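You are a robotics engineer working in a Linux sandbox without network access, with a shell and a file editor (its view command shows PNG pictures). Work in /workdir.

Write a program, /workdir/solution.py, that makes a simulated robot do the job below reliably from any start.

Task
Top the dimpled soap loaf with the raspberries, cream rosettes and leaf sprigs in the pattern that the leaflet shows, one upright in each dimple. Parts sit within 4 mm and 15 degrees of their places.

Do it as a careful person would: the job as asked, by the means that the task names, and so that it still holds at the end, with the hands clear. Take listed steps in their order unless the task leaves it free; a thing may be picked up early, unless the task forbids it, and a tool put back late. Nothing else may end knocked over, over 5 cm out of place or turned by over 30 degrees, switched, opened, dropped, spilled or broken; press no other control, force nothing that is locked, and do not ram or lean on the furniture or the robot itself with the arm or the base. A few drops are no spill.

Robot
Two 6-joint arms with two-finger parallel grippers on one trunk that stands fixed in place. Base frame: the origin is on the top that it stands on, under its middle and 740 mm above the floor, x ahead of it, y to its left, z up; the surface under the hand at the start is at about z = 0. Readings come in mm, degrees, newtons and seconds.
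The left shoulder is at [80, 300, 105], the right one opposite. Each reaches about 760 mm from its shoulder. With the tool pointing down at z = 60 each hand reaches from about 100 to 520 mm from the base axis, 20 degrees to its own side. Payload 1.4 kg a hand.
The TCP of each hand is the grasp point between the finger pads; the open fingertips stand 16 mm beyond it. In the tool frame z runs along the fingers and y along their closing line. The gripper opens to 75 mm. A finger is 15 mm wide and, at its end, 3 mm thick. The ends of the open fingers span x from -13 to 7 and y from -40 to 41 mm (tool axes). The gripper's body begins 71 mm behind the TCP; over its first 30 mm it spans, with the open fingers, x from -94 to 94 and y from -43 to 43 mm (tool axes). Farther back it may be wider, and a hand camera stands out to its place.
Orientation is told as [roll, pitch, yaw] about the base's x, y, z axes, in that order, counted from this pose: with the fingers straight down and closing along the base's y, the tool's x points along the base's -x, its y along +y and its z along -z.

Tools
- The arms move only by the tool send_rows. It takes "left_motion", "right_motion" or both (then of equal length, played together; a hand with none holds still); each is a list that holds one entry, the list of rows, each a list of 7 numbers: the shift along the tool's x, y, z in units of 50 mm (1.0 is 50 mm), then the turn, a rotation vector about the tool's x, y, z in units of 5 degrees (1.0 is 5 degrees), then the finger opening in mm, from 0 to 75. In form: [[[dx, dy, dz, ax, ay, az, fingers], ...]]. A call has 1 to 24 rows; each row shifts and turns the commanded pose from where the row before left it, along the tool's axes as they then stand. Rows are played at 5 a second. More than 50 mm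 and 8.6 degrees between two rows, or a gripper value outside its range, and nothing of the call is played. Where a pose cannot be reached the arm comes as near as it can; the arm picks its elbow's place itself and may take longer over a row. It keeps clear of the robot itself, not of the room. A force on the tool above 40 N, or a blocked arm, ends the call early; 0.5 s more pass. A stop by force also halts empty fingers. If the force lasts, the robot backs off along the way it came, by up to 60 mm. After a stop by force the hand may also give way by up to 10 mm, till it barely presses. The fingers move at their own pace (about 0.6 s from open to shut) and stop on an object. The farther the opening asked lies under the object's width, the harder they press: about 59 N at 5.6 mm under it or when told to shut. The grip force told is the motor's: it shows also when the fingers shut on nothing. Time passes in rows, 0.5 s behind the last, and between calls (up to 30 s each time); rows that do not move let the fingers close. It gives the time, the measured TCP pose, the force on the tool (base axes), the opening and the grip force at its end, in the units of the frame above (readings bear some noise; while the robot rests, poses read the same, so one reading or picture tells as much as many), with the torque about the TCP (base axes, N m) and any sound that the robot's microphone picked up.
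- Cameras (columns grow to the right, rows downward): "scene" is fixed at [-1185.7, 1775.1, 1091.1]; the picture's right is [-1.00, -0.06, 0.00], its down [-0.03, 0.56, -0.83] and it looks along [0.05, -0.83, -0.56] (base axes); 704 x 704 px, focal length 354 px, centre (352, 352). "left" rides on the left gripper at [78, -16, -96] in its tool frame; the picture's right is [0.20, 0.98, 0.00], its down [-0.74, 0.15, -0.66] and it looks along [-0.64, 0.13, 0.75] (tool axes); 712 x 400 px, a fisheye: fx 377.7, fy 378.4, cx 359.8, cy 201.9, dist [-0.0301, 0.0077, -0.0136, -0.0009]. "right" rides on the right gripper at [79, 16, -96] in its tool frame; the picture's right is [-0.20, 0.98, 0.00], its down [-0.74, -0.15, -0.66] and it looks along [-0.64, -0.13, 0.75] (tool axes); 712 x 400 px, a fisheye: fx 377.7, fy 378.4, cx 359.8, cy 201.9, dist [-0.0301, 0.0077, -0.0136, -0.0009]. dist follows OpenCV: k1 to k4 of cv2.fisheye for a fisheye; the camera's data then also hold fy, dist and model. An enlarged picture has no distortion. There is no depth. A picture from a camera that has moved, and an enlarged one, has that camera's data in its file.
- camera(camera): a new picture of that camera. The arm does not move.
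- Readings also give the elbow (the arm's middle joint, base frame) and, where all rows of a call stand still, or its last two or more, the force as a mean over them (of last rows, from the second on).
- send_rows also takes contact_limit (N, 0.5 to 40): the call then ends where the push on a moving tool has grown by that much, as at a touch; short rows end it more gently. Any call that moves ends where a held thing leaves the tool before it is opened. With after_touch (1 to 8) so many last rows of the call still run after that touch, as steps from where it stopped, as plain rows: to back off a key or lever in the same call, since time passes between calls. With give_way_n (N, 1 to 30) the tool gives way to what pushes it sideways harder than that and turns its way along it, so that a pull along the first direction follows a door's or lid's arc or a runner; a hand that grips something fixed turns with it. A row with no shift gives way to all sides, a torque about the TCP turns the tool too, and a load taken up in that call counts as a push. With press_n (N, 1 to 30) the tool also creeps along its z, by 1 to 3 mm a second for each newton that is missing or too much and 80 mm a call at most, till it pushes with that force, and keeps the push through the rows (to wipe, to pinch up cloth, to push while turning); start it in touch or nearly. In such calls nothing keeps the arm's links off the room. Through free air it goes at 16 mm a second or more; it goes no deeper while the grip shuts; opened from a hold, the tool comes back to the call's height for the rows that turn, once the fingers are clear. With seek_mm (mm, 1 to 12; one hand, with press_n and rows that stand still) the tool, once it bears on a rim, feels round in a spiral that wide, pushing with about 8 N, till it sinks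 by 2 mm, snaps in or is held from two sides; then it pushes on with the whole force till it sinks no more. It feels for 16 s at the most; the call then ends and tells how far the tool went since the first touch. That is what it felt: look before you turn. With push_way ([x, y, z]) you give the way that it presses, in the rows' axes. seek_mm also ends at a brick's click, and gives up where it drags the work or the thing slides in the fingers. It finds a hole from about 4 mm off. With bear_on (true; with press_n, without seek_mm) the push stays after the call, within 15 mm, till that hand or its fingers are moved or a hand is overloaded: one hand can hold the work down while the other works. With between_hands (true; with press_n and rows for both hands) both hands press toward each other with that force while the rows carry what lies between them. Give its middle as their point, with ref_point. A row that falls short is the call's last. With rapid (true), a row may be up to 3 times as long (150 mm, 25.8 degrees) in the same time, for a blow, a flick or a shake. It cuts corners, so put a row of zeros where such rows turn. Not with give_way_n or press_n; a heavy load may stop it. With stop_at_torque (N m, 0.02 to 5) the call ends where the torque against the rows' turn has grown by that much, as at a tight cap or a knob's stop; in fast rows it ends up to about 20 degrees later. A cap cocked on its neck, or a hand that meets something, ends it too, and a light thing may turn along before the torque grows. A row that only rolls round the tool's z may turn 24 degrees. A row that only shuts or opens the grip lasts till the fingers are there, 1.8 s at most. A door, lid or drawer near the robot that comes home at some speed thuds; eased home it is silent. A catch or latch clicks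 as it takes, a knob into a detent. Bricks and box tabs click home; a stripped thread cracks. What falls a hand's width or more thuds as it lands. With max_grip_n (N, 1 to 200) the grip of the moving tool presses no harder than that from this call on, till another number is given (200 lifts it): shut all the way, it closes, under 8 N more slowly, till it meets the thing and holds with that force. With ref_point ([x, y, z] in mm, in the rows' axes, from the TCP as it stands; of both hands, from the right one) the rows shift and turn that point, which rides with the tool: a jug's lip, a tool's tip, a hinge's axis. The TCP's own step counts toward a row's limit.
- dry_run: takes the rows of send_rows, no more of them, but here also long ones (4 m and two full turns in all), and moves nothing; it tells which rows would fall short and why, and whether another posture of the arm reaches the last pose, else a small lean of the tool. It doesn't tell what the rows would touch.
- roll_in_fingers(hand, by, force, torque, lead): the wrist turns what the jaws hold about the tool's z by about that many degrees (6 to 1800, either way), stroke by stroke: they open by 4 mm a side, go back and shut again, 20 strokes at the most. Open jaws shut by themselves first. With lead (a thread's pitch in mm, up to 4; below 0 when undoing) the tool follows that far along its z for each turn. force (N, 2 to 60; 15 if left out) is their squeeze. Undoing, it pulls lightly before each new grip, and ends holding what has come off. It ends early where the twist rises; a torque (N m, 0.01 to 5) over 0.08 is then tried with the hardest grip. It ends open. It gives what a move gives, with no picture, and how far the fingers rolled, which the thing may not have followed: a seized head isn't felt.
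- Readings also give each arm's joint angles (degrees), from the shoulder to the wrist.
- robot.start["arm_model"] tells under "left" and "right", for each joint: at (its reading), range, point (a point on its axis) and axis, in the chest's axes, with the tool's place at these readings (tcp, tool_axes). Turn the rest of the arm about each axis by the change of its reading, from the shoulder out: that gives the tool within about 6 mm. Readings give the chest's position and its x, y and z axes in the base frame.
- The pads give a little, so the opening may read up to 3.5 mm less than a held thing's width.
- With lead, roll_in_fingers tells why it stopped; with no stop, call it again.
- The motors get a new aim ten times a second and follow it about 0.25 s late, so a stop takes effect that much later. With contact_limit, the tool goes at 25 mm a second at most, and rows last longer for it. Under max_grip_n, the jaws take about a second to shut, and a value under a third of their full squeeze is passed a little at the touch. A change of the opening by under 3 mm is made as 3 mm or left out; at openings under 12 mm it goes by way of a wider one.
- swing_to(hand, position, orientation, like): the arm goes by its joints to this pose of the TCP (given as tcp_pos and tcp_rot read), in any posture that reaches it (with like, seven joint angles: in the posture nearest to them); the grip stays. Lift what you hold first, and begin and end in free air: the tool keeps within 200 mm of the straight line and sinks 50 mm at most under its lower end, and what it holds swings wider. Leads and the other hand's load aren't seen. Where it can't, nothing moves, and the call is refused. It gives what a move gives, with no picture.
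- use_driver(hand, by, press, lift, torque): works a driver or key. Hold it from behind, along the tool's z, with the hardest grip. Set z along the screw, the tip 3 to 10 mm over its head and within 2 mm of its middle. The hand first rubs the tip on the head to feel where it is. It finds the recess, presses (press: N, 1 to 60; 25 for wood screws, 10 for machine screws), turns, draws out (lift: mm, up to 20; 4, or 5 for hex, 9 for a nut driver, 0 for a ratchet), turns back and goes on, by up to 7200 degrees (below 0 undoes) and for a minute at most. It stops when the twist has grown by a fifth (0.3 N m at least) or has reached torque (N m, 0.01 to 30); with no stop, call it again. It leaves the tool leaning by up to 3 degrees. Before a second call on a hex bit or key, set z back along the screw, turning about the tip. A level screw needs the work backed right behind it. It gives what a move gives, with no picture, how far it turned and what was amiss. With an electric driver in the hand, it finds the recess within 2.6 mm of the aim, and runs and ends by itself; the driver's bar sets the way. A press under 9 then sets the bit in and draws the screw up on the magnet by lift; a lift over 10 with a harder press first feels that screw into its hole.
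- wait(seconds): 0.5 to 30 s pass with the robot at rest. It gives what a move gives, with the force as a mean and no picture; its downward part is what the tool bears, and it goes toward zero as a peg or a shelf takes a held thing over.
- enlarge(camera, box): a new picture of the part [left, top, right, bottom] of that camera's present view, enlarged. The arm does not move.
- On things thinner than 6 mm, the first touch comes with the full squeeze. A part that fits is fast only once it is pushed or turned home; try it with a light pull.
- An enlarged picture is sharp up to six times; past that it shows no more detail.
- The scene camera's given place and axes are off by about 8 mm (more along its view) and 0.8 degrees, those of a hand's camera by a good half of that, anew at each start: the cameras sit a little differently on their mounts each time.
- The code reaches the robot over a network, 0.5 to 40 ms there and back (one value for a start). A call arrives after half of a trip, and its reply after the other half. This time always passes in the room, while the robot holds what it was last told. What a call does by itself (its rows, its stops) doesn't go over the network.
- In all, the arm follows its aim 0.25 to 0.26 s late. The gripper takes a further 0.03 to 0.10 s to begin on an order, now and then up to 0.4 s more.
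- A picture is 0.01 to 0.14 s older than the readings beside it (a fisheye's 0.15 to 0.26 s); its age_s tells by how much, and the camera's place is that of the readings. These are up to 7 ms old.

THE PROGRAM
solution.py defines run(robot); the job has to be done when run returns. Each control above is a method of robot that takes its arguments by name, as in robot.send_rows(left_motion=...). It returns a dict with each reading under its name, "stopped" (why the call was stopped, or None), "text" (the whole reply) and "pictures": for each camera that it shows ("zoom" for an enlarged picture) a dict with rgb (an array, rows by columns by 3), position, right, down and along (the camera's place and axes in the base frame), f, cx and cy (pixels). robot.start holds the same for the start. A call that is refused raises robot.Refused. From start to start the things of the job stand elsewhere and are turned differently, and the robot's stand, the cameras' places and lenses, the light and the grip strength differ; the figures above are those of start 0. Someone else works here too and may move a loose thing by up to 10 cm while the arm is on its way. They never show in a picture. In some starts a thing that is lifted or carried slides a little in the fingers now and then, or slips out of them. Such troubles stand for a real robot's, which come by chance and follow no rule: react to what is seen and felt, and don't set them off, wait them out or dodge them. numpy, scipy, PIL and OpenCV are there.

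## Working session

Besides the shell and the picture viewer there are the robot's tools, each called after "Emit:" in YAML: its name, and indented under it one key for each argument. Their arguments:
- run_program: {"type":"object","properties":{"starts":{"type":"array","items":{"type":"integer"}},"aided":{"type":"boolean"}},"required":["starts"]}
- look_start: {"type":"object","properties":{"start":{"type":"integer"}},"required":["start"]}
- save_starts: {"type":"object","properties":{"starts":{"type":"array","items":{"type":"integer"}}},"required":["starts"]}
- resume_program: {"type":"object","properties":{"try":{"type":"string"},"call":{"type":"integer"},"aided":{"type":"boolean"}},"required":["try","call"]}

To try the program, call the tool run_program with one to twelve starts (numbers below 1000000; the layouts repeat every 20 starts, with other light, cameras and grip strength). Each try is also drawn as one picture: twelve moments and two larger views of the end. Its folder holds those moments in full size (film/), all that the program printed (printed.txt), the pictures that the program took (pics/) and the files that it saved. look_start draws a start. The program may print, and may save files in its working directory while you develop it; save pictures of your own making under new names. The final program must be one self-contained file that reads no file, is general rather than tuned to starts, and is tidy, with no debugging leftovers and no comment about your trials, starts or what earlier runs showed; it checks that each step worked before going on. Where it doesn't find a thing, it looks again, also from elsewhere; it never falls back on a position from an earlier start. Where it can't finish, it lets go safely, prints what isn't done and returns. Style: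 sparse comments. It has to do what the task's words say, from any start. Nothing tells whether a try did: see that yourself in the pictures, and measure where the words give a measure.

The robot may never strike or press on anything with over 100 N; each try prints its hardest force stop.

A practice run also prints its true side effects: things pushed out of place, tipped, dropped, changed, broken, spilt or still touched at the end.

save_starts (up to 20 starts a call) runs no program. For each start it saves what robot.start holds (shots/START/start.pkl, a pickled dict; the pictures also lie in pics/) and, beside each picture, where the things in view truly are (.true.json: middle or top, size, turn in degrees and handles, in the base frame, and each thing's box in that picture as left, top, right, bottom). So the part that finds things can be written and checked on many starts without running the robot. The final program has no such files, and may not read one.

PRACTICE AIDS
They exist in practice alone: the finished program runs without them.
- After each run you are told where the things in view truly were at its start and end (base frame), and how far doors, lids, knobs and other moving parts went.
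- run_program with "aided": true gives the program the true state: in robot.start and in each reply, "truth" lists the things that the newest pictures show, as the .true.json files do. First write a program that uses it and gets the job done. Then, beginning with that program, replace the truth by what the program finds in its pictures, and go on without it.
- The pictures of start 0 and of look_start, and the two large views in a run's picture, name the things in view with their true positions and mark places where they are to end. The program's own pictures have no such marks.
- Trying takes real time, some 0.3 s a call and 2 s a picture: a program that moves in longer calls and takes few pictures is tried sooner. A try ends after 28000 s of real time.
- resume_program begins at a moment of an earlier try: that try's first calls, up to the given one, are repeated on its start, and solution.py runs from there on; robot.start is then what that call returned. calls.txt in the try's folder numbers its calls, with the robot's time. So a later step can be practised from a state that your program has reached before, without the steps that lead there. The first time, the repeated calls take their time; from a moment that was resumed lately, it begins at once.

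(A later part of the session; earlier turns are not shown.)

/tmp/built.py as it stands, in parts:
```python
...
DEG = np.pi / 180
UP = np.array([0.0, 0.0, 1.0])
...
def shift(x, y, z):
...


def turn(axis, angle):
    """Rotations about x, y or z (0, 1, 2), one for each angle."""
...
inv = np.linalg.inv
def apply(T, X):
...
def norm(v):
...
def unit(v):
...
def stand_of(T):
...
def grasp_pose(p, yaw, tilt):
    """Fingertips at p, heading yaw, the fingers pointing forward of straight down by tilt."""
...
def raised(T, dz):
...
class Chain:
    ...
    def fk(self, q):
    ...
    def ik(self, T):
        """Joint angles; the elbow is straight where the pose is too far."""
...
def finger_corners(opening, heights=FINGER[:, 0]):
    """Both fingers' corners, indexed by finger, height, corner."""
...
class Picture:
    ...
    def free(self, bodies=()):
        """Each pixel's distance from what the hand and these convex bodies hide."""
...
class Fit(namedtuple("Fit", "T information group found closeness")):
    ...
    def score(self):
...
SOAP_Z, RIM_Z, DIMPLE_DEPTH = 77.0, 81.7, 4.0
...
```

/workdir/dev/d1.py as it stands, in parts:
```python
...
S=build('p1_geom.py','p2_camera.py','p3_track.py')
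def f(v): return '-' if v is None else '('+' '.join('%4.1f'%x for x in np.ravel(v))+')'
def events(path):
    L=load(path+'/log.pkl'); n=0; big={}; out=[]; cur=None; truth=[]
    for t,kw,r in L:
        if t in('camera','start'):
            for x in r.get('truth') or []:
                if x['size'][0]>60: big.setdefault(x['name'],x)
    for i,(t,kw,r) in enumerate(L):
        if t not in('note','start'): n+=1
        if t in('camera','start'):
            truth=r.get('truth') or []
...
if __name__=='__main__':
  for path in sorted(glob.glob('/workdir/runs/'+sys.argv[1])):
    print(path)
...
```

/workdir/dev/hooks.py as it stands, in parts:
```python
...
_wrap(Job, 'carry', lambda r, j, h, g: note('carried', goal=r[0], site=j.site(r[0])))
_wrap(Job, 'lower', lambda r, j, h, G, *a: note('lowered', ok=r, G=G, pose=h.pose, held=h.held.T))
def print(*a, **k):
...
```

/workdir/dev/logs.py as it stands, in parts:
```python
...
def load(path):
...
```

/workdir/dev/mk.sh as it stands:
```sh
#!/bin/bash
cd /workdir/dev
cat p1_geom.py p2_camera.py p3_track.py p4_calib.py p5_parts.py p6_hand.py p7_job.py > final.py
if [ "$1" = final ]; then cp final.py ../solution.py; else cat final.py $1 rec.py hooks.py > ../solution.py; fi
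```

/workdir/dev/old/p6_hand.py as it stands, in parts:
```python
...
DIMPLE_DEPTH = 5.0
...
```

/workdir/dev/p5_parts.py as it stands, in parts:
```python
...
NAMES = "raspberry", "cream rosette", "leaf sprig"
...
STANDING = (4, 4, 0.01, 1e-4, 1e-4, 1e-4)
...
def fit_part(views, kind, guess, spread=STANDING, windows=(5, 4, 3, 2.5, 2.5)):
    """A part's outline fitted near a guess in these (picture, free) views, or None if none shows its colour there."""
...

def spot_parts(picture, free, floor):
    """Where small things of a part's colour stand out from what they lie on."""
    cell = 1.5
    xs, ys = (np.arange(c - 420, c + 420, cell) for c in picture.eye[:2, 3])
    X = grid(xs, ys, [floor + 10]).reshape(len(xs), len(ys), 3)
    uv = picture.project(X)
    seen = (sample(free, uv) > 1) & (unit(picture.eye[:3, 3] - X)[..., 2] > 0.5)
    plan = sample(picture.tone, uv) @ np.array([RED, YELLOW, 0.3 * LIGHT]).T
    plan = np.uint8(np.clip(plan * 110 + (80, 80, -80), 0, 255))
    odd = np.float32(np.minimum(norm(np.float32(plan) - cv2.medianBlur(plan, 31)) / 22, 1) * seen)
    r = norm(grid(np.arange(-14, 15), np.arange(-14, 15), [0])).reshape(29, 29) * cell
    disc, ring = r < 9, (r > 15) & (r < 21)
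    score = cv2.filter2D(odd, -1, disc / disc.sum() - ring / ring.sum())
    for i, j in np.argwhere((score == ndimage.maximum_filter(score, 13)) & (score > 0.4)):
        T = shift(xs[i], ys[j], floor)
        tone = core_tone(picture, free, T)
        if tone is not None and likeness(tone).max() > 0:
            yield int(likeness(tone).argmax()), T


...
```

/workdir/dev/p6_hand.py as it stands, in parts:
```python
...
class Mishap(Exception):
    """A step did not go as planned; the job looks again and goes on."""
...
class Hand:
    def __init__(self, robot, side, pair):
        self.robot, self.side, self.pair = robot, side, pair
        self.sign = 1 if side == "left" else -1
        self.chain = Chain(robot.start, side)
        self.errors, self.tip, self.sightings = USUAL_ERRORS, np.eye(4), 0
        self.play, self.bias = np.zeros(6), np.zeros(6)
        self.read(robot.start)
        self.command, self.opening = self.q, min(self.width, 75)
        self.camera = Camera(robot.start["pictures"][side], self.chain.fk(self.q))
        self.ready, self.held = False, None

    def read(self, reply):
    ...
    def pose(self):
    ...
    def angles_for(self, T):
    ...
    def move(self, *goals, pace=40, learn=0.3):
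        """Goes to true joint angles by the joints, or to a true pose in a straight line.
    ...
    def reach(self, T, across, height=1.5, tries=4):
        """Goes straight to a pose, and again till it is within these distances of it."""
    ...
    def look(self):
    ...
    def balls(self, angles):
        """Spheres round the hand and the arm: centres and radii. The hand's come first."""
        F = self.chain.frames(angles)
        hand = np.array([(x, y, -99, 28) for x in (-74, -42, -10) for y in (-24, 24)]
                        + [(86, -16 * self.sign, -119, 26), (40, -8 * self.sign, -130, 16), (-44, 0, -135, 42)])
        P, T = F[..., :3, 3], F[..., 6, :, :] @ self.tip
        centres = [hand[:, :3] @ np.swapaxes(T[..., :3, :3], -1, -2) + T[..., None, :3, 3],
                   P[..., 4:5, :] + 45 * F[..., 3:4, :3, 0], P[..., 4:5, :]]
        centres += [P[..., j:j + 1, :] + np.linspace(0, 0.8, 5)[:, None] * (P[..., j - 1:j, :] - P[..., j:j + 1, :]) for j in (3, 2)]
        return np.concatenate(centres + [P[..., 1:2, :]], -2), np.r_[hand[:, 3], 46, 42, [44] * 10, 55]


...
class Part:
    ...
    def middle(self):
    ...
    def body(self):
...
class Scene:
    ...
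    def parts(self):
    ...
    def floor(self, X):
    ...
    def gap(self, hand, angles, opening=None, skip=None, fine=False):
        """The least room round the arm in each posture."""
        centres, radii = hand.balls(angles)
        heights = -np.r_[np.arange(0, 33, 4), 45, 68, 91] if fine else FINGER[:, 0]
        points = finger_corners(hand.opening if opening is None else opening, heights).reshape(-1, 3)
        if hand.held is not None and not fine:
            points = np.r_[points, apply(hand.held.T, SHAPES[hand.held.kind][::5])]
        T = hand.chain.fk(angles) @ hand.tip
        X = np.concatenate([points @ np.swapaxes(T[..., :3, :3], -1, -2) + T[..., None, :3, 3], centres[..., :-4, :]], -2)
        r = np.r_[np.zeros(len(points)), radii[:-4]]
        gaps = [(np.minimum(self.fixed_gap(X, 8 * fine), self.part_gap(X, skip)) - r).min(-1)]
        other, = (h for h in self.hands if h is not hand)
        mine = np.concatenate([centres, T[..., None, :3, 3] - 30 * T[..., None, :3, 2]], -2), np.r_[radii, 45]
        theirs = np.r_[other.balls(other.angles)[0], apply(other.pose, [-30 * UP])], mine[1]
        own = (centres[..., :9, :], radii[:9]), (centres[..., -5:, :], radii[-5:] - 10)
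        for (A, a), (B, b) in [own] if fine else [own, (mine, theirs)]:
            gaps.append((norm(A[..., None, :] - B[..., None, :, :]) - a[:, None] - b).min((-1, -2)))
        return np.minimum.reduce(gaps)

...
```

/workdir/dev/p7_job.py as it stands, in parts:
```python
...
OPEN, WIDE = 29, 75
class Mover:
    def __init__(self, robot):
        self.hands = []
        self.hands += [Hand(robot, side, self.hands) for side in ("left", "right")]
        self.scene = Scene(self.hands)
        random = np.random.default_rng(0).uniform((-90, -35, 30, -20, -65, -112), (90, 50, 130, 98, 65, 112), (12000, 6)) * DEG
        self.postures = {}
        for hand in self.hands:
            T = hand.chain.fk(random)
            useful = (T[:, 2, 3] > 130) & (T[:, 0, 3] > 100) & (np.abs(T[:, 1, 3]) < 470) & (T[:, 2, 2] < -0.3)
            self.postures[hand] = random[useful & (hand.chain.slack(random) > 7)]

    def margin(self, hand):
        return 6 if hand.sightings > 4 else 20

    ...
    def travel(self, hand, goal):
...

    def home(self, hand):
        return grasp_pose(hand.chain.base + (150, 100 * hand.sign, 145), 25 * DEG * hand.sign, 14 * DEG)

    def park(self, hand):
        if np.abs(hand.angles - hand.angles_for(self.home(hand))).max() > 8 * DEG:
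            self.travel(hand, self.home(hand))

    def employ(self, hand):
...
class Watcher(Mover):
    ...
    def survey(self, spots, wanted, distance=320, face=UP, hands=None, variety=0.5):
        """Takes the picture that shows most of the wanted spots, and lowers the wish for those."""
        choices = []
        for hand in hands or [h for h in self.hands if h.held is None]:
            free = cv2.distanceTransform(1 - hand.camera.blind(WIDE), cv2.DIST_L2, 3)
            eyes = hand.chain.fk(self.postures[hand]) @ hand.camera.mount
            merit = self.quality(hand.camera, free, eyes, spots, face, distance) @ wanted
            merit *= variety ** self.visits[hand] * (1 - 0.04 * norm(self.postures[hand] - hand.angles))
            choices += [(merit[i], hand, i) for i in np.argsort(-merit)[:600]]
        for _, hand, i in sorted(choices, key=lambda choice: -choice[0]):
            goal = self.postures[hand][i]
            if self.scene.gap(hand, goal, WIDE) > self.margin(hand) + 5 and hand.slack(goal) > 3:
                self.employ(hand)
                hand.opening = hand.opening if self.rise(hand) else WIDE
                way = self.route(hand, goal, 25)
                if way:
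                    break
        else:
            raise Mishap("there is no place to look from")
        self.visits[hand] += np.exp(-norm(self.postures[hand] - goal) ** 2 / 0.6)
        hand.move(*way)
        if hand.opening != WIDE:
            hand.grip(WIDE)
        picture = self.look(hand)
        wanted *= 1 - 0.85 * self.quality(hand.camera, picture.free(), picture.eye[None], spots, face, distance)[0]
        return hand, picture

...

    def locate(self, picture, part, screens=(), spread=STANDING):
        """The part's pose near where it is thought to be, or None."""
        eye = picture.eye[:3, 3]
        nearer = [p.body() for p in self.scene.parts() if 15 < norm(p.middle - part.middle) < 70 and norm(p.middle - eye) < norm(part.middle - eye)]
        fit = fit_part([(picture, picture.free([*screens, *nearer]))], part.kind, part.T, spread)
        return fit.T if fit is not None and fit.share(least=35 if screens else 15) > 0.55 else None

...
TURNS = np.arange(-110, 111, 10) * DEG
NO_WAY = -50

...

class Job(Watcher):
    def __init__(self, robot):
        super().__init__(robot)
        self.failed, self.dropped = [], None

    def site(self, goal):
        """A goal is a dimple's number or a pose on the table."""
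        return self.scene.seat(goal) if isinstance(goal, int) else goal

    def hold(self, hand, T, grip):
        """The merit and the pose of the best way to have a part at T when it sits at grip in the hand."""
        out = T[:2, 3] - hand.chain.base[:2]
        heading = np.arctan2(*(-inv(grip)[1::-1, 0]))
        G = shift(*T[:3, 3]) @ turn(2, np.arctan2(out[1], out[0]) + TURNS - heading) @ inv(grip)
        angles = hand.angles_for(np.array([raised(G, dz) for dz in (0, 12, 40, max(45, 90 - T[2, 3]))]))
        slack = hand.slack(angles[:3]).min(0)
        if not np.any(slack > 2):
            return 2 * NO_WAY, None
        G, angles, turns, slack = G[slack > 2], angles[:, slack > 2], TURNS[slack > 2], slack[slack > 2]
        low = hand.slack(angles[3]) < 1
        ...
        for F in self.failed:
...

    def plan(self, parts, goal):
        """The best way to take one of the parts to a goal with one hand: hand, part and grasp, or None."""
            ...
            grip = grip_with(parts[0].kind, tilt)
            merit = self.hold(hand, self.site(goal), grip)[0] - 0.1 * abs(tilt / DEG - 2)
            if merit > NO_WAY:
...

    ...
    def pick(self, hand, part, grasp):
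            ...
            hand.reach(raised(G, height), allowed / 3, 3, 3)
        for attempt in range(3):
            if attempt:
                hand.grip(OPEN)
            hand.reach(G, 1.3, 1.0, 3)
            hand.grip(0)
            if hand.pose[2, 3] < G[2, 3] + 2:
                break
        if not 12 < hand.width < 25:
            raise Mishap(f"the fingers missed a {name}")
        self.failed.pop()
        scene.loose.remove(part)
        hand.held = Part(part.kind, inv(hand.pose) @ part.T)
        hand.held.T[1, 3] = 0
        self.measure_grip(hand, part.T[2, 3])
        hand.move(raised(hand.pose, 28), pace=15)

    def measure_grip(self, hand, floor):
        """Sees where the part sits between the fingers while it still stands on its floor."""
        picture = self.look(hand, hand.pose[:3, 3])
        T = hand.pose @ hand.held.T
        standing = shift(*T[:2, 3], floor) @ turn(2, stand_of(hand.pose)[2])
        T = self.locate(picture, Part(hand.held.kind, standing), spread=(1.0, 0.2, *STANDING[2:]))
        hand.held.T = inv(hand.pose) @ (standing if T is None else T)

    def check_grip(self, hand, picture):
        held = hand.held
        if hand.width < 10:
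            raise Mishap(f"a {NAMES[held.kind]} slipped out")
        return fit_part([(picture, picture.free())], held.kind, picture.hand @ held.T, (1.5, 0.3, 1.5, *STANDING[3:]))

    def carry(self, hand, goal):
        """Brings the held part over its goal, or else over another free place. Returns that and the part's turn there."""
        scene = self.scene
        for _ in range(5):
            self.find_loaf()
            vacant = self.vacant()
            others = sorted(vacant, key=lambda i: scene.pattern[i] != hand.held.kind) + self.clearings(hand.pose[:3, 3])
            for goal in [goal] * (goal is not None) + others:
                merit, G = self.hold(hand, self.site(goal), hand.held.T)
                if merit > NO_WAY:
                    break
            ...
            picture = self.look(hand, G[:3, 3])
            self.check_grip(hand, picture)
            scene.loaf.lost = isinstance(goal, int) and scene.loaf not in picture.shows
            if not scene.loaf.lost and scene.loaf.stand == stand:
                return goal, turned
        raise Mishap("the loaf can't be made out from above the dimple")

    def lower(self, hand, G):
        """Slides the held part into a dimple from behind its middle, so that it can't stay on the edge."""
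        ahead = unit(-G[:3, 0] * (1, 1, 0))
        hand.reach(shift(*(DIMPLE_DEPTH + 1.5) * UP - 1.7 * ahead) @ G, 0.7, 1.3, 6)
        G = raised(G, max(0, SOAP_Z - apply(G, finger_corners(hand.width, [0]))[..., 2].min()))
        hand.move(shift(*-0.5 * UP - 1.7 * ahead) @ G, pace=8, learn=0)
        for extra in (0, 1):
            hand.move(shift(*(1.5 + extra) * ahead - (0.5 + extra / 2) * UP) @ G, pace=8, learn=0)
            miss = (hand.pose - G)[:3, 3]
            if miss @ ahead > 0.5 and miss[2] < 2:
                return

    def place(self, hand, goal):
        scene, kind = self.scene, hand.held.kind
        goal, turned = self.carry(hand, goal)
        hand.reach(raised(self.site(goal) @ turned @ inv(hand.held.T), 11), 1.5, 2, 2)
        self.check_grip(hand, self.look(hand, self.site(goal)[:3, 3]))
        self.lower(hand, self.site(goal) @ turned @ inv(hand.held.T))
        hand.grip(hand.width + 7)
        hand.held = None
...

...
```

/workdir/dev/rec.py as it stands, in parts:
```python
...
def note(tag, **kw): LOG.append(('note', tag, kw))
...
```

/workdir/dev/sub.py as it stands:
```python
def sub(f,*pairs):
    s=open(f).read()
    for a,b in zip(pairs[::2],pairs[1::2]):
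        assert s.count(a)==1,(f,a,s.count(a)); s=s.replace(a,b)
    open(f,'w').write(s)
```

```bash
cd /workdir/dev; python - <<'E'
from sub import sub
sub('p6_hand.py',
'''hand = np.array([(x, y, -99, 28) for x in (-74, -42, -10) for y in (-24, 24)]''',
'''hand = np.array([(x, y, -99, r) for x, r in ((-74, 33), (-42, 28), (-10, 28)) for y in (-24, 24)]''',
'''        self.ready, self.held = False, None
''','''        self.home = self.chain.ik(grasp_pose(self.chain.base + (150, 100 * self.sign, 145), 25 * DEG * self.sign, 14 * DEG))
        self.ready, self.held = False, None
''',
'''        """The least room round the arm in each posture."""''',
'''        """The least room round the arm in each posture.

        A fine check is for work close to a surface, with the other arm at home.
        """''',
'''        mine = np.concatenate([centres, T[..., None, :3, 3] - 30 * T[..., None, :3, 2]], -2), np.r_[radii, 45]
        theirs = np.r_[other.balls(other.angles)[0], apply(other.pose, [-30 * UP])], mine[1]
        own = (centres[..., :9, :], radii[:9]), (centres[..., -5:, :], radii[-5:] - 10)
        for (A, a), (B, b) in [own] if fine else [own, (mine, theirs)]:''',
'''        posture = other.home if fine else other.angles
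        mine = np.concatenate([centres, T[..., None, :3, 3] - 30 * T[..., None, :3, 2]], -2), np.r_[radii, 45]
        theirs = np.r_[other.balls(posture)[0], apply(other.chain.fk(posture), [-30 * UP])], mine[1] + 15
        own = (centres[..., :9, :], radii[:9]), (centres[..., -5:, :], radii[-5:] - 10)
        for (A, a), (B, b) in own, (mine, theirs):''')
sub('p5_parts.py','''def spot_parts(''','''def best_fit(views, kind, guesses, spread, penalties=0):
    """The closest of the fits from these guesses, or None."""
    fits = [fit_part(views, kind, guess, spread) for guess in guesses]
    return fits[np.argmax(np.array([-1 if fit is None else fit.score() for fit in fits]) - penalties)]


def spot_parts(''')
sub('p7_job.py',
'''(T[:, 2, 2] < -0.3)''','''(T[:, 2, 2] < -0.45)''',
'''(-90, -35, 30, -20, -65, -112), (90, 50, 130, 98, 65, 112), (12000, 6)''','''(-90, -35, 30, -20, -55, -112), (90, 50, 130, 98, 55, 112), (12000, 6)''',
'''return 6 if hand.sightings > 4 else 20''','''return 11 if hand.sightings > 4 else 22''',
'''    def home(self, hand):
        return grasp_pose(hand.chain.base + (150, 100 * hand.sign, 145), 25 * DEG * hand.sign, 14 * DEG)

    def park(self, hand):
        if np.abs(hand.angles - hand.angles_for(self.home(hand))).max() > 8 * DEG:
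            self.travel(hand, self.home(hand))
''','''    def park(self, hand):
        if np.abs(hand.angles - hand.home).max() > 8 * DEG:
            self.travel(hand, hand.chain.fk(hand.home))
''',
'''hand.angles_for(self.home(hand)))

    def get_ready''','''hand.home)

    def get_ready''',
'''self.margin(hand) + 5 and''','''self.margin(hand) + 10 and''',
'''    def locate(self, picture, part, screens=(), spread=STANDING):
        """The part's pose near where it is thought to be, or None."""
        eye = picture.eye[:3, 3]
        nearer = [p.body() for p in self.scene.parts() if 15 < norm(p.middle - part.middle) < 70 and norm(p.middle - eye) < norm(part.middle - eye)]
        fit = fit_part([(picture, picture.free([*screens, *nearer]))], part.kind, part.T, spread)
''','''    def view(self, picture, middle, screens=()):
        """The picture, and what of it is free of these screens and of the parts in front of a part with this middle."""
        eye = picture.eye[:3, 3]
        nearer = [p.body() for p in self.scene.parts() if 15 < norm(p.middle - middle) < 70 and norm(p.middle - eye) < norm(middle - eye)]
        return picture, picture.free([*screens, *nearer])

    def locate(self, picture, part, screens=()):
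        """The part's pose near where it is thought to be, or None."""
        fit = fit_part([self.view(picture, part.middle, screens)], part.kind, part.T)
''',
'''class Job(Watcher):''','''def leaned(grip, lean):
    """What stands upright in the hand when a part at this grip leans ahead by this angle."""
    return pose(turn(1, -lean)[:3, :3] @ grip[:3, :3], grip[:3, 3])


def heading(T):
    return unit(-T[:3, 0] * (1, 1, 0))


class Job(Watcher):''',
'''        heading = np.arctan2(*(-inv(grip)[1::-1, 0]))
        G = shift(*T[:3, 3]) @ turn(2, np.arctan2(out[1], out[0]) + TURNS - heading) @ inv(grip)''',
'''        G = shift(*T[:3, 3]) @ turn(2, np.arctan2(out[1], out[0]) + TURNS - np.arctan2(*heading(inv(grip))[1::-1])) @ inv(grip)''',
'''    def plan(self, parts, goal):''','''    def setting(self, hand, goal, grip):
        """The merit, the hand's pose and the part's lean of the best way to set down a part that sits at grip."""
        ways = []
        for lean, cost in ((LEAN, 0), (-LEAN, 0.7)) if isinstance(goal, int) else ((0, 0),):
            merit, G = self.hold(hand, raised(self.site(goal), 13 * abs(np.sin(lean))), leaned(grip, lean))
            ways.append((merit - cost, G, lean))
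        return max(ways, key=lambda way: way[0])

    def plan(self, parts, goal):''',
'''merit = self.hold(hand, self.site(goal), grip)[0] - 0.1 * abs(tilt / DEG - 2)''','''merit = self.setting(hand, goal, grip)[0] - 0.1 * abs(tilt / DEG - 2)''',
'''        for attempt in range(3):
            if attempt:
                hand.grip(OPEN)
            hand.reach(G, 1.3, 1.0, 3)
            hand.grip(0)
            if hand.pose[2, 3] < G[2, 3] + 2:
                break
        if not 12 < hand.width < 25:
            raise Mishap(f"the fingers missed a {name}")
        self.failed.pop()
        scene.loose.remove(part)
        hand.held = Part(part.kind, inv(hand.pose) @ part.T)
        hand.held.T[1, 3] = 0
        self.measure_grip(hand, part.T[2, 3])
        hand.move(raised(hand.pose, 28), pace=15)

    def measure_grip(self, hand, floor):
        """Sees where the part sits between the fingers while it still stands on its floor."""
        picture = self.look(hand, hand.pose[:3, 3])
        T = hand.pose @ hand.held.T
        standing = shift(*T[:2, 3], floor) @ turn(2, stand_of(hand.pose)[2])
        T = self.locate(picture, Part(hand.held.kind, standing), spread=(1.0, 0.2, *STANDING[2:]))
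        hand.held.T = inv(hand.pose) @ (standing if T is None else T)

    def check_grip(self, hand, picture):
        held = hand.held
        if hand.width < 10:
            raise Mishap(f"a {NAMES[held.kind]} slipped out")
        return fit_part([(picture, picture.free())], held.kind, picture.hand @ held.T, (1.5, 0.3, 1.5, *STANDING[3:]))
''','''        for attempt in range(3):
            if attempt:
                hand.grip(OPEN)
            G = shift(*(part.middle - planned)) @ grasp
            hand.reach(G, 1.3, 1.0, 3)
            hand.grip(0)
            if not 12 < hand.width < 25:
                raise Mishap(f"the fingers missed a {name}")
            self.measure_grip(hand, part)
            miss = (hand.pose - G)[:3, 3]
            if miss[2] < 2 and abs((part.middle - hand.pose[:3, 3]) @ heading(G)) < 4.5:
                break
        self.failed.pop()
        scene.loose.remove(part)
        hand.held = Part(part.kind, inv(hand.pose) @ part.T)
        hand.move(raised(hand.pose, 28), pace=15)

    def measure_grip(self, hand, part):
        """Sees where the closing fingers have pushed a part to, while it is still on its floor."""
        grip = inv(hand.pose) @ part.T
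        grip[1, 3] = 0
        picture = self.look(hand, part.middle)
        part.T = shift(*(hand.pose @ grip)[:2, 3], part.T[2, 3]) @ turn(2, stand_of(hand.pose)[2])
        guesses = [shift(*x * heading(hand.pose)) @ part.T for x in (-5, 0, 5)]
        fit = best_fit([self.view(picture, part.middle)], part.kind, guesses, (3, 0.2, *STANDING[2:]), (0.05, 0, 0.05))
        if fit is not None and fit.score() > 0.33:
            part.T = fit.T

    def check_grip(self, hand, picture):
        """Sees whether the held part has slid between the fingers."""
        held, ahead = hand.held, heading(picture.hand)
        T = picture.hand @ held.T
        guesses = [shift(*way) @ T for way in (0 * UP, -3 * UP, -6 * UP, 3 * ahead, 6 * ahead)]
        fit = best_fit([(picture, picture.free())], held.kind, guesses, (0.3, 0.3, 0.3, *STANDING[3:]), (0, 0.08, 0.1, 0.08, 0.1))
        if fit is not None and norm((fit.T - T)[:3, 3]) > 1.5:
            held.T = inv(picture.hand) @ fit.T
''',
'''                merit, G = self.hold(hand, self.site(goal), hand.held.T)
''','''                merit, G, lean = self.setting(hand, goal, hand.held.T)
''',
'''            self.check_grip(hand, picture)
            scene.loaf.lost''','''            if hand.width < 10:
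                raise Mishap(f"a {NAMES[hand.held.kind]} slipped out")
            scene.loaf.lost''',
'''                return goal, turned''','''                return goal, turned, lean''',
'''    def lower(self, hand, G):
        """Slides the held part into a dimple from behind its middle, so that it can't stay on the edge."""
        ahead = unit(-G[:3, 0] * (1, 1, 0))
        hand.reach(shift(*(DIMPLE_DEPTH + 1.5) * UP - 1.7 * ahead) @ G, 0.7, 1.3, 6)
        G = raised(G, max(0, SOAP_Z - apply(G, finger_corners(hand.width, [0]))[..., 2].min()))
        hand.move(shift(*-0.5 * UP - 1.7 * ahead) @ G, pace=8, learn=0)
        for extra in (0, 1):
            hand.move(shift(*(1.5 + extra) * ahead - (0.5 + extra / 2) * UP) @ G, pace=8, learn=0)
            miss = (hand.pose - G)[:3, 3]
            if miss @ ahead > 0.5 and miss[2] < 2:
                return
''','''    def lower(self, hand, G, lean):
        """Dips the lowest edge of the leaning part into a dimple and brings it to the wall, so that the rest can follow."""
        way = np.sign(lean) * heading(G)
        hand.reach(shift(*5.2 * UP - 3 * way) @ G, 0.8, 1.3, 5)
        hand.move(shift(*1.5 * UP - 2 * way) @ G, pace=8, learn=0)
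        hand.reach(shift(*2 * way) @ G, 1.2, 1.0, 2)
''',
'''        goal, turned = self.carry(hand, goal)
        hand.reach(raised(self.site(goal) @ turned @ inv(hand.held.T), 11), 1.5, 2, 2)
        self.check_grip(hand, self.look(hand, self.site(goal)[:3, 3]))
        self.lower(hand, self.site(goal) @ turned @ inv(hand.held.T))
''','''        goal, turned, lean = self.carry(hand, goal)
        hand.reach(raised(self.site(goal) @ turned @ inv(hand.held.T), 12), 1.5, 2, 2)
        self.check_grip(hand, self.look(hand, self.site(goal)[:3, 3]))
        G = self.site(goal) @ turned @ inv(hand.held.T)
        if isinstance(goal, int):
            self.lower(hand, G, lean)
        else:
            hand.reach(G, 2, 1, 3)
''',
'''NO_WAY = -50''','''LEAN = 10 * DEG
NO_WAY = -50''')
sub('hooks.py',"note('lowered', ok=r, G=G,","note('lowered', ok=r, G=G, lean=a[0],")
E
cat > ex9.py <<'E'


# ---- experiment: lean-in with deliberate errors
_rng = np.random.default_rng(5)
_lower = Job.lower
def _wrong(self, hand, G, lean):
    e = _rng.choice([3, -3, 2, -2, 4, -4]); note('error', e=e)
    _lower(self, hand, shift(*np.sign(lean) * heading(G) * e) @ G, lean)
Job.lower = _wrong
E
./mk.sh ex9.py; cat mock.py | head -60
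```

```text
import sys,pickle,numpy as np,importlib.util
spec=importlib.util.spec_from_file_location('sol','/workdir/solution.py'); S=importlib.util.module_from_spec(spec); spec.loader.exec_module(S)
class M:
    Refused=Exception
    def __init__(s):
        s.start=pickle.load(open('../shots/0/start.pkl','rb')); s.r=dict(s.start); s.r['stopped']=None
        s.T={h:S.pose(S.Rotation.from_euler('xyz',s.r[h+'_tcp_rot'],degrees=True).as_matrix(),s.r[h+'_tcp_pos'])@S.DOWN for h in('left','right')}
    def send_rows(s,**k):
        for h in s.T:
            for r in k.get(h+'_motion',[[]])[0]: s.T[h]=s.T[h]@S.twist(np.array(r[:6])*([50]*3+[5*S.DEG]*3))
            s.r[h+'_tcp_pos']=s.T[h][:3,3]; s.r[h+'_tcp_rot']=S.Rotation.from_matrix((s.T[h]@S.DOWN)[:3,:3]).as_euler('xyz',degrees=True)
        return dict(s.r)
    def camera(s,camera): print(camera,s.r[camera+'_tcp_pos'],s.r[camera+'_tcp_rot']); return dict(s.r)
S._run(M())
```

Emit:
run_program:
  starts: [0,5,15,3,7,12]
  aided: true

```text
start 0: the program ran to its end; ended at 856 s after 530 calls; force stops 0; side effects: none; picture: runs/015_start0/film.png
truly, at the start (base frame, mm): dimpled soap loaf middle [247.0, -66.0, 44.0], turned 110.0 degrees; raspberry embed middle [322.0, 190.0, 14.0], turned -65.0 degrees; raspberry embed middle [272.0, 281.0, 14.0], turned 51.0 degrees; raspberry embed middle [272.0, 235.0, 14.0], turned 98.0 degrees; raspberry embed middle [272.0, 189.0, 14.0], turned 145.0 degrees; raspberry embed middle [318.0, 281.0, 14.0], turned -168.0 degrees; raspberry embed middle [318.0, 235.0, 14.0], turned -121.0 degrees; cream rosette middle [223.0, -299.0, 15.0], turned -90.0 degrees; cream rosette middle [223.0, -345.0, 15.0], turned -43.0 degrees; cream rosette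 middle [223.0, -391.0, 15.0], turned 4.0 degrees; cream rosette middle [269.0, -299.0, 15.0], turned 51.0 degrees; cream rosette middle [269.0, -345.0, 15.0], turned 98.0 degrees; cream rosette middle [269.0, -391.0, 15.0], turned 145.0 degrees; leaf sprig middle [317.0, -336.0, 17.0], turned -143.0 degrees; leaf sprig middle [351.0, -400.0, 17.0], turned 8.0 degrees; leaf sprig middle [315.0, -391.0, 17.0], turned 4.0 degrees
truly, at the end (base frame, mm): dimpled soap loaf middle [247.0, -66.0, 44.0], turned 110.0 degrees; raspberry embed middle [204.0, 51.0, 83.0], turned -98.0 degrees; raspberry embed middle [292.0, -183.0, 83.0], turned -145.0 degrees; raspberry embed middle [245.0, -134.0, 83.0], turned 9.0 degrees; raspberry embed middle [294.0, -115.0, 83.0], turned 29.0 degrees; raspberry embed middle [261.0, -105.0, 83.0], turned 49.0 degrees; raspberry embed middle [202.0, -15.0, 83.0], turned 45.0 degrees; raspberry embed middle [233.0, -27.0, 83.0], turned 154.0 degrees; raspberry embed middle [251.0, 2.0, 83.0], turned -135.0 degrees; cream rosette middle [237.0, 42.0, 86.0], turned -47.0 degrees; cream rosette middle [218.0, 12.0, 84.0], turned 27.0 degrees; cream rosette middle [216.0, -55.0, 84.0], turned 80.0 degrees; cream rosette middle [280.0, -77.0, 84.0], turned 98.0 degrees; cream rosette middle [277.0, -144.0, 84.0], turned 155.0 degrees; cream rosette middle [258.0, -174.0, 84.0], turned -157.0 degrees; leaf sprig middle [186.0, 23.0, 86.0], turned -94.0 degrees
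[376] a cream rosette is not where it was
[530] real 1510 s, cpu 57 s, 1644 entries

start 5: the program ran to its end; ended at 1037 s after 634 calls; force stops 0; side effects: none; picture: runs/015_start5/film.png
truly, at the start (base frame, mm): dimpled soap loaf middle [312.0, -119.0, 44.0], turned 154.0 degrees; raspberry embed middle [132.0, 46.0, 14.0], turned 49.0 degrees; raspberry embed middle [132.0, 111.0, 14.0], turned 143.0 degrees; raspberry embed middle [165.0, 78.0, 14.0], turned -170.0 degrees; raspberry embed middle [207.0, 118.0, 14.0], turned -159.0 degrees; raspberry embed middle [166.0, 162.0, 14.0], turned -67.0 degrees; cream rosette middle [472.0, -294.0, 15.0], turned -47.0 degrees; cream rosette middle [504.0, -328.0, 15.0], turned 0.0 degrees; cream rosette middle [535.0, -361.0, 15.0], turned 47.0 degrees; cream rosette middle [506.0, -263.0, 15.0], turned 94.0 degrees; cream rosette middle [537.0, -296.0, 15.0], turned 141.0 degrees; cream rosette middle [569.0, -330.0, 15.0], turned -172.0 degrees; leaf sprig middle [540.0, -231.0, 17.0], turned -47.0 degrees; leaf sprig middle [571.0, -265.0, 17.0], turned 0.0 degrees; leaf sprig middle [619.0, -283.0, 17.0], turned -43.0 degrees; leaf sprig middle [574.0, -200.0, 17.0], turned 94.0 degrees
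truly, at the end (base frame, mm): dimpled soap loaf middle [312.0, -119.0, 44.0], turned 154.0 degrees; raspberry embed middle [348.0, -137.0, 83.0], turned -46.0 degrees; raspberry embed middle [242.0, -116.0, 83.0], turned -23.0 degrees; raspberry embed middle [199.0, -63.0, 85.0], turned 36.0 degrees; raspberry embed middle [426.0, -174.0, 83.0], turned -4.0 degrees; raspberry embed middle [379.0, -123.0, 83.0], turned 97.0 degrees; raspberry embed middle [268.0, -65.0, 85.0], turned 178.0 degrees; raspberry embed middle [274.0, -100.0, 83.0], turned 172.0 degrees; raspberry embed middle [357.0, -169.0, 83.0], turned -100.0 degrees; cream rosette middle [229.0, -50.0, 84.0], turned 16.0 degrees; cream rosette middle [236.0, -82.0, 84.0], turned 72.0 degrees; cream rosette middle [387.0, -154.0, 84.0], turned 126.0 degrees; cream rosette middle [282.0, -133.0, 84.0], turned 127.0 degrees; cream rosette middle [343.0, -103.0, 84.0], turned -165.0 degrees; cream rosette middle [395.0, -187.0, 84.0], turned -131.0 degrees; leaf sprig middle [205.0, -98.0, 86.0], turned -24.0 degrees
[191] the loaf can't be made out from above the dimple
[634] real 1846 s, cpu 67 s, 1882 entries

start 15: the program ran to its end; ended at 993 s after 596 calls; force stops 0; side effects: none; picture: runs/015_start15/film.png
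truly, at the start (base frame, mm): dimpled soap loaf middle [312.0, -60.0, 44.0], turned -76.0 degrees; raspberry embed middle [276.0, 281.0, 14.0], turned -90.0 degrees; raspberry embed middle [276.0, 235.0, 14.0], turned -43.0 degrees; raspberry embed middle [276.0, 189.0, 14.0], turned 4.0 degrees; raspberry embed middle [322.0, 281.0, 14.0], turned 51.0 degrees; raspberry embed middle [322.0, 235.0, 14.0], turned 98.0 degrees; raspberry embed middle [322.0, 189.0, 14.0], turned 145.0 degrees; raspberry embed middle [369.0, 182.0, 14.0], turned -103.0 degrees; raspberry embed middle [368.0, 235.0, 14.0], turned -121.0 degrees; cream rosette middle [273.0, -299.0, 15.0], turned -90.0 degrees; cream rosette middle [273.0, -345.0, 15.0], turned -43.0 degrees; cream rosette middle [273.0, -391.0, 15.0], turned 4.0 degrees; cream rosette middle [319.0, -299.0, 15.0], turned 51.0 degrees; cream rosette middle [319.0, -345.0, 15.0], turned 98.0 degrees; cream rosette middle [319.0, -391.0, 15.0], turned 145.0 degrees; leaf sprig middle [365.0, -299.0, 17.0], turned -90.0 degrees
truly, at the end (base frame, mm): dimpled soap loaf middle [312.0, -60.0, 44.0], turned -76.0 degrees; raspberry embed middle [304.0, -126.0, 83.0], turned -142.0 degrees; raspberry embed middle [354.0, -113.0, 83.0], turned -57.0 degrees; raspberry embed middle [345.0, -181.0, 83.0], turned -34.0 degrees; raspberry embed middle [322.0, -99.0, 83.0], turned 9.0 degrees; raspberry embed middle [301.0, -18.0, 83.0], turned 59.0 degrees; raspberry embed middle [271.0, -6.0, 83.0], turned 173.0 degrees; raspberry embed middle [281.0, 62.0, 83.0], turned -129.0 degrees; raspberry embed middle [323.0, 7.0, 83.0], turned -101.0 degrees; cream rosette middle [313.0, 49.0, 84.0], turned -27.0 degrees; cream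 rosette middle [292.0, 21.0, 84.0], turned 11.0 degrees; cream rosette middle [282.0, -46.0, 84.0], turned 65.0 degrees; cream rosette middle [343.0, -74.0, 84.0], turned 89.0 degrees; cream rosette middle [334.0, -140.0, 84.0], turned 128.0 degrees; cream rosette middle [312.0, -169.0, 84.0], turned -168.0 degrees; leaf sprig middle [260.0, 35.0, 86.0], turned -61.0 degrees
[128] the loaf can't be made out from above the dimple
[596] real 1746 s, cpu 61 s, 1782 entries

start 3: the program ran to its end; ended at 846 s after 534 calls; force stops 0; side effects: none; picture: runs/015_start3/film.png
truly, at the start (base frame, mm): dimpled soap loaf middle [312.0, 91.0, 44.0], turned -79.0 degrees; raspberry embed middle [271.0, 428.0, 14.0], turned -90.0 degrees; raspberry embed middle [271.0, 382.0, 14.0], turned -43.0 degrees; raspberry embed middle [272.0, 336.0, 14.0], turned 4.0 degrees; raspberry embed middle [317.0, 428.0, 14.0], turned 51.0 degrees; raspberry embed middle [360.0, 372.0, 14.0], turned -37.0 degrees; raspberry embed middle [318.0, 336.0, 14.0], turned 145.0 degrees; raspberry embed middle [363.0, 428.0, 14.0], turned -168.0 degrees; raspberry embed middle [357.0, 330.0, 14.0], turned 5.0 degrees; cream rosette middle [273.0, -149.0, 15.0], turned -90.0 degrees; cream rosette middle [273.0, -195.0, 15.0], turned -43.0 degrees; cream rosette middle [273.0, -241.0, 15.0], turned 4.0 degrees; cream rosette middle [319.0, -149.0, 15.0], turned 51.0 degrees; cream rosette middle [319.0, -195.0, 15.0], turned 98.0 degrees; cream rosette middle [319.0, -241.0, 15.0], turned 145.0 degrees; leaf sprig middle [365.0, -149.0, 17.0], turned -90.0 degrees
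truly, at the end (base frame, mm): dimpled soap loaf middle [312.0, 91.0, 44.0], turned -79.0 degrees; raspberry embed middle [350.0, 35.0, 83.0], turned -135.0 degrees; raspberry embed middle [296.0, 24.0, 83.0], turned -64.0 degrees; raspberry embed middle [335.0, -32.0, 83.0], turned -57.0 degrees; raspberry embed middle [303.0, 133.0, 83.0], turned -11.0 degrees; raspberry embed middle [329.0, 158.0, 83.0], turned -49.0 degrees; raspberry embed middle [319.0, 51.0, 83.0], turned 74.0 degrees; raspberry embed middle [288.0, 214.0, 83.0], turned 135.0 degrees; raspberry embed middle [275.0, 148.0, 83.0], turned -16.0 degrees; cream rosette middle [343.0, 75.0, 84.0], turned -26.0 degrees; cream rosette middle [327.0, 8.0, 84.0], turned -51.0 degrees; cream rosette middle [306.0, -17.0, 86.0], turned 28.0 degrees; cream rosette middle [296.0, 173.0, 84.0], turned 68.0 degrees; cream rosette middle [318.0, 199.0, 84.0], turned 149.0 degrees; cream rosette middle [281.0, 106.0, 84.0], turned 155.0 degrees; leaf sprig middle [312.0, 91.0, 86.0], turned -56.0 degrees
[355] a cream rosette is not where it was
[363] the left hand was stopped: stopped in row 4 (left hand): the held thing left the tool; the commanded pose is now the measured one
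[368] a cream rosette is not where it was
[534] real 1528 s, cpu 53 s, 1652 entries

start 7: the program ran to its end; ended at 932 s after 574 calls; force stops 0; side effects: none; picture: runs/015_start7/film.png
truly, at the start (base frame, mm): dimpled soap loaf middle [184.0, 39.0, 44.0], turned -71.0 degrees; raspberry embed middle [225.0, 375.0, 14.0], turned 55.0 degrees; raspberry embed middle [228.0, 329.0, 14.0], turned 102.0 degrees; raspberry embed middle [231.0, 284.0, 14.0], turned 149.0 degrees; raspberry embed middle [271.0, 378.0, 14.0], turned -164.0 degrees; raspberry embed middle [279.0, 299.0, 14.0], turned -145.0 degrees; cream rosette middle [173.0, -199.0, 15.0], turned -90.0 degrees; cream rosette middle [173.0, -245.0, 15.0], turned -43.0 degrees; cream rosette middle [173.0, -291.0, 15.0], turned 4.0 degrees; cream rosette middle [219.0, -199.0, 15.0], turned 51.0 degrees; cream rosette middle [219.0, -245.0, 15.0], turned 98.0 degrees; cream rosette middle [219.0, -291.0, 15.0], turned 145.0 degrees; leaf sprig middle [265.0, -199.0, 17.0], turned -90.0 degrees; leaf sprig middle [265.0, -245.0, 17.0], turned -43.0 degrees; leaf sprig middle [265.0, -291.0, 17.0], turned 4.0 degrees; leaf sprig middle [304.0, -192.0, 17.0], turned 3.0 degrees
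truly, at the end (base frame, mm): dimpled soap loaf middle [184.0, 39.0, 44.0], turned -71.0 degrees; raspberry embed middle [189.0, 108.0, 83.0], turned -152.0 degrees; raspberry embed middle [181.0, -30.0, 85.0], turned -65.0 degrees; raspberry embed middle [225.0, -78.0, 83.0], turned -92.0 degrees; raspberry embed middle [196.0, 0.0, 85.0], turned -32.0 degrees; raspberry embed middle [142.0, 159.0, 83.0], turned 7.0 degrees; raspberry embed middle [229.0, -12.0, 83.0], turned 134.0 degrees; raspberry embed middle [170.0, 77.0, 83.0], turned 109.0 degrees; raspberry embed middle [139.0, 90.0, 83.0], turned -145.0 degrees; cream rosette middle [175.0, 147.0, 84.0], turned -25.0 degrees; cream rosette middle [217.0, 30.0, 86.0], turned 27.0 degrees; cream rosette middle [157.0, 119.0, 84.0], turned 115.0 degrees; cream rosette middle [194.0, -70.0, 84.0], turned 78.0 degrees; cream rosette middle [210.0, -40.0, 82.0], turned -80.0 degrees; cream rosette middle [145.0, 53.0, 87.0], turned 156.0 degrees; leaf sprig middle [183.0, 38.0, 86.0], turned -44.0 degrees
[155] a raspberry is not where it was
[356] the right hand was stopped: stopped in row 7 (right hand): the held thing left the tool; the commanded pose is now the measured one
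[574] real 1670 s, cpu 64 s, 1745 entries

start 12: the program ran to its end; ended at 801 s after 521 calls; force stops 0; side effects: none; picture: runs/015_start12/film.png
truly, at the start (base frame, mm): dimpled soap loaf middle [274.0, -98.0, 44.0], turned -93.0 degrees; raspberry embed middle [276.0, 231.0, 14.0], turned -90.0 degrees; raspberry embed middle [364.0, 126.0, 14.0], turned -159.0 degrees; raspberry embed middle [276.0, 139.0, 14.0], turned 4.0 degrees; raspberry embed middle [268.0, 190.0, 14.0], turned -12.0 degrees; raspberry embed middle [322.0, 185.0, 14.0], turned 98.0 degrees; raspberry embed middle [322.0, 139.0, 14.0], turned 145.0 degrees; raspberry embed middle [368.0, 231.0, 14.0], turned -168.0 degrees; raspberry embed middle [368.0, 185.0, 14.0], turned -121.0 degrees; cream rosette middle [273.0, -349.0, 15.0], turned -90.0 degrees; cream rosette middle [290.0, -394.0, 15.0], turned 12.0 degrees; cream rosette middle [273.0, -441.0, 15.0], turned 4.0 degrees; cream rosette middle [319.0, -349.0, 15.0], turned 51.0 degrees; cream rosette middle [363.0, -447.0, 15.0], turned 30.0 degrees; cream rosette middle [319.0, -441.0, 15.0], turned 145.0 degrees; leaf sprig middle [365.0, -349.0, 17.0], turned -90.0 degrees
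truly, at the end (base frame, mm): dimpled soap loaf middle [274.0, -98.0, 44.0], turned -93.0 degrees; raspberry embed middle [297.0, -161.0, 83.0], turned -117.0 degrees; raspberry embed middle [245.0, -159.0, 83.0], turned -32.0 degrees; raspberry embed middle [268.0, -223.0, 83.0], turned -47.0 degrees; raspberry embed middle [271.0, -139.0, 83.0], turned 54.0 degrees; cream rosette middle [240.0, -202.0, 84.0], turned -54.0 degrees; cream rosette middle [270.0, -181.0, 84.0], turned 65.0 degrees; leaf sprig middle [294.0, -205.0, 86.0], turned 34.0 degrees; leaf sprig middle [245.0, -118.0, 86.0], turned 127.0 degrees; rosette tray middle [342.0, -395.0, 6.0], turned -90.0 degrees; raspberry tray middle [322.0, 185.0, 6.0], turned -90.0 degrees
[297] a cream rosette is not where it was
[521] real 1427 s, cpu 53 s, 1617 entries
```

```bash
cd /workdir/dev; cat > h2.py <<'E'
"""lean-in results by deliberate error"""
from d1 import *
rows=[]
for path in sorted(glob.glob('/workdir/runs/'+sys.argv[1])):
    L=load(path+'/log.pkl'); seq=[]; out=[]; e=0; wait=False
    for t,k,r in L:
        if t!='note': continue
        if k=='error': e=r['e']
        if k=='move' and 'lower' in r['where']: seq.append((r['where'].startswith('reach'),r['pose']))
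        if k=='lowered':
            G=r['G']; ax=S.unit(-G[:3,0]*(1,1,0))*np.sign(r['lean']); A=np.array([ax,np.cross(S.UP,ax),S.UP])
            P=[A@(p-G)[:3,3] for w,p in seq]; n=[w for w,p in seq].index(False); out.append([e,np.sign(r['lean']),n,[P[n-1],P[n],P[-1]]]); seq=[]; wait=True
        if k=='grip' and wait and 'place' in r['where']: out[-1][3].append(A@(r['pose']-G)[:3,3]); wait=False
    for o,c in zip(out,[c for c in events(path) if c['low']]): rows.append((*o,c,path[-7:]))
res={}
for e,s,n,P,c,name in rows:
    if not c.get('end') or S.norm(c['end'][0])>9: continue
    i=c['inh'][-1] if len(c['inh'])>1 else None
    res.setdefault((c['kind'],e),[]).append(c['end'][2])
    if c['end'][2]>3: print(name,c['n'],e,s,'RWL'[c['kind']],'t%.0f'%(np.arcsin(-c['grasp'][2,0])/S.DEG),i and 'e%s'%f(i[1]*(s,1,1)),n,' '.join(f(p[[0,2]]) for p in P),f(c['end'][0]*s),c['end'][1:])
for k in sorted(res): print('RWL'[k[0]],k[1],res[k])
print('leans',np.unique([r[1] for r in rows],return_counts=True),'tries',np.bincount([r[2] for r in rows]))
for j,name in enumerate(('above','down','slid','open')): print(name,f(np.median([r[3][j] for r in rows],0)),f(np.std([r[3][j] for r in rows],0)))
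E
python h2.py '015*'
```

```text
_start0 262 -4 -1.0 W t-0 e(-0.3  0.8 -1.1) 2 (-7.6  5.0) (-5.9  2.6) (-2.3  1.5) (-1.7  0.3) (-0.3  0.4) (86.0, 12)
start12 225 -3 -1.0 R t-0 e(-0.7 -0.9 -1.0) 1 (-6.1  5.1) (-5.5  2.4) (-1.9  0.6) ( 0.2 -0.2) (-0.9  0.2) (85.0, 12)
_start3 239 -4 -1.0 W t-0 e( 0.6 -0.4 -0.1) 2 (-7.4  5.7) (-5.5  1.3) (-1.9 -0.6) (-1.7 -0.6) (-0.4  0.0) (86.0, 14)
_start5 267 -2 -1.0 R t10 e(-2.0  1.5 -2.5) 3 (-5.1  5.2) (-4.1  2.2) (-2.4  1.4) (-2.2  1.1) (-2.2 -0.1) (85.0, 17)
_start5 292 -3 -1.0 R t-0 e(-1.0  0.9 -1.5) 2 (-6.3  4.9) (-6.2  2.0) (-1.5  0.9) (-1.1  0.4) (-0.9 -0.3) (85.0, 12)
_start7 105 4 1.0 R t-0 e( 0.4 -0.8 -0.7) 1 ( 1.3  5.6) ( 1.6  1.9) ( 4.1  1.5) ( 5.9  0.7) ( 1.4 -1.5) (85.0, 16)
_start7 155 4 -1.0 R t-0 e( 1.4 -1.2  0.2) 5 ( 0.6  5.7) ( 1.1  2.3) ( 3.2  1.8) ( 6.0  0.3) ( 1.5  0.9) (85.0, 14)
_start7 324 -3 -1.0 W t-0 e(-0.9  0.2 -1.4) 1 (-6.0  6.1) (-6.1  2.4) (-5.2  2.0) (-4.5  2.3) (-2.1 -0.3) (86.0, 18)
_start7 364 2 1.0 W t10 e(-1.3 -0.3 -1.8) 2 (-1.6  5.0) ( 0.4  2.2) ( 3.8  0.2) ( 5.0  0.3) (-0.1  1.4) (82.0, 98)
R -3 [0, 12, 0, 0, 12]
R -2 [0, 0, 0, 0, 0, 0, 0, 0, 0, 17, 0, 0]
R 2 [0, 0, 0, 0, 0, 0]
R 3 [0, 0, 0, 0, 0, 0, 0]
R 4 [0, 0, 0, 0, 0, 0, 0, 0, 0, 0, 0, 0, 0, 0, 0, 0, 16, 14]
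W -4 [12, 0, 0, 14, 0, 0]
W -3 [0, 0, 0, 0, 0, 0, 18]
W -2 [0, 0, 0, 0, 0, 0]
W 2 [0, 0, 0, 0, 0, 0, 0, 0, 0, 0, 98]
W 3 [0, 0, 0, 0, 0, 0]
L 2 [0]
L 3 [0, 0, 0, 0, 0, 0, 0]
leans (array([-1.0,  1.0]), array([ 79,  35])) tries [  0  55  35  15   2   7]
above (-0.5  0.0  5.0) ( 2.8  0.4  0.7)
down ( 0.2  0.1  1.6) ( 2.8  0.5  0.7)
slid ( 1.9 -0.0  0.5) ( 1.9  0.5  0.7)
open ( 2.8 -0.0  0.4) ( 2.5  0.6  0.8)
```

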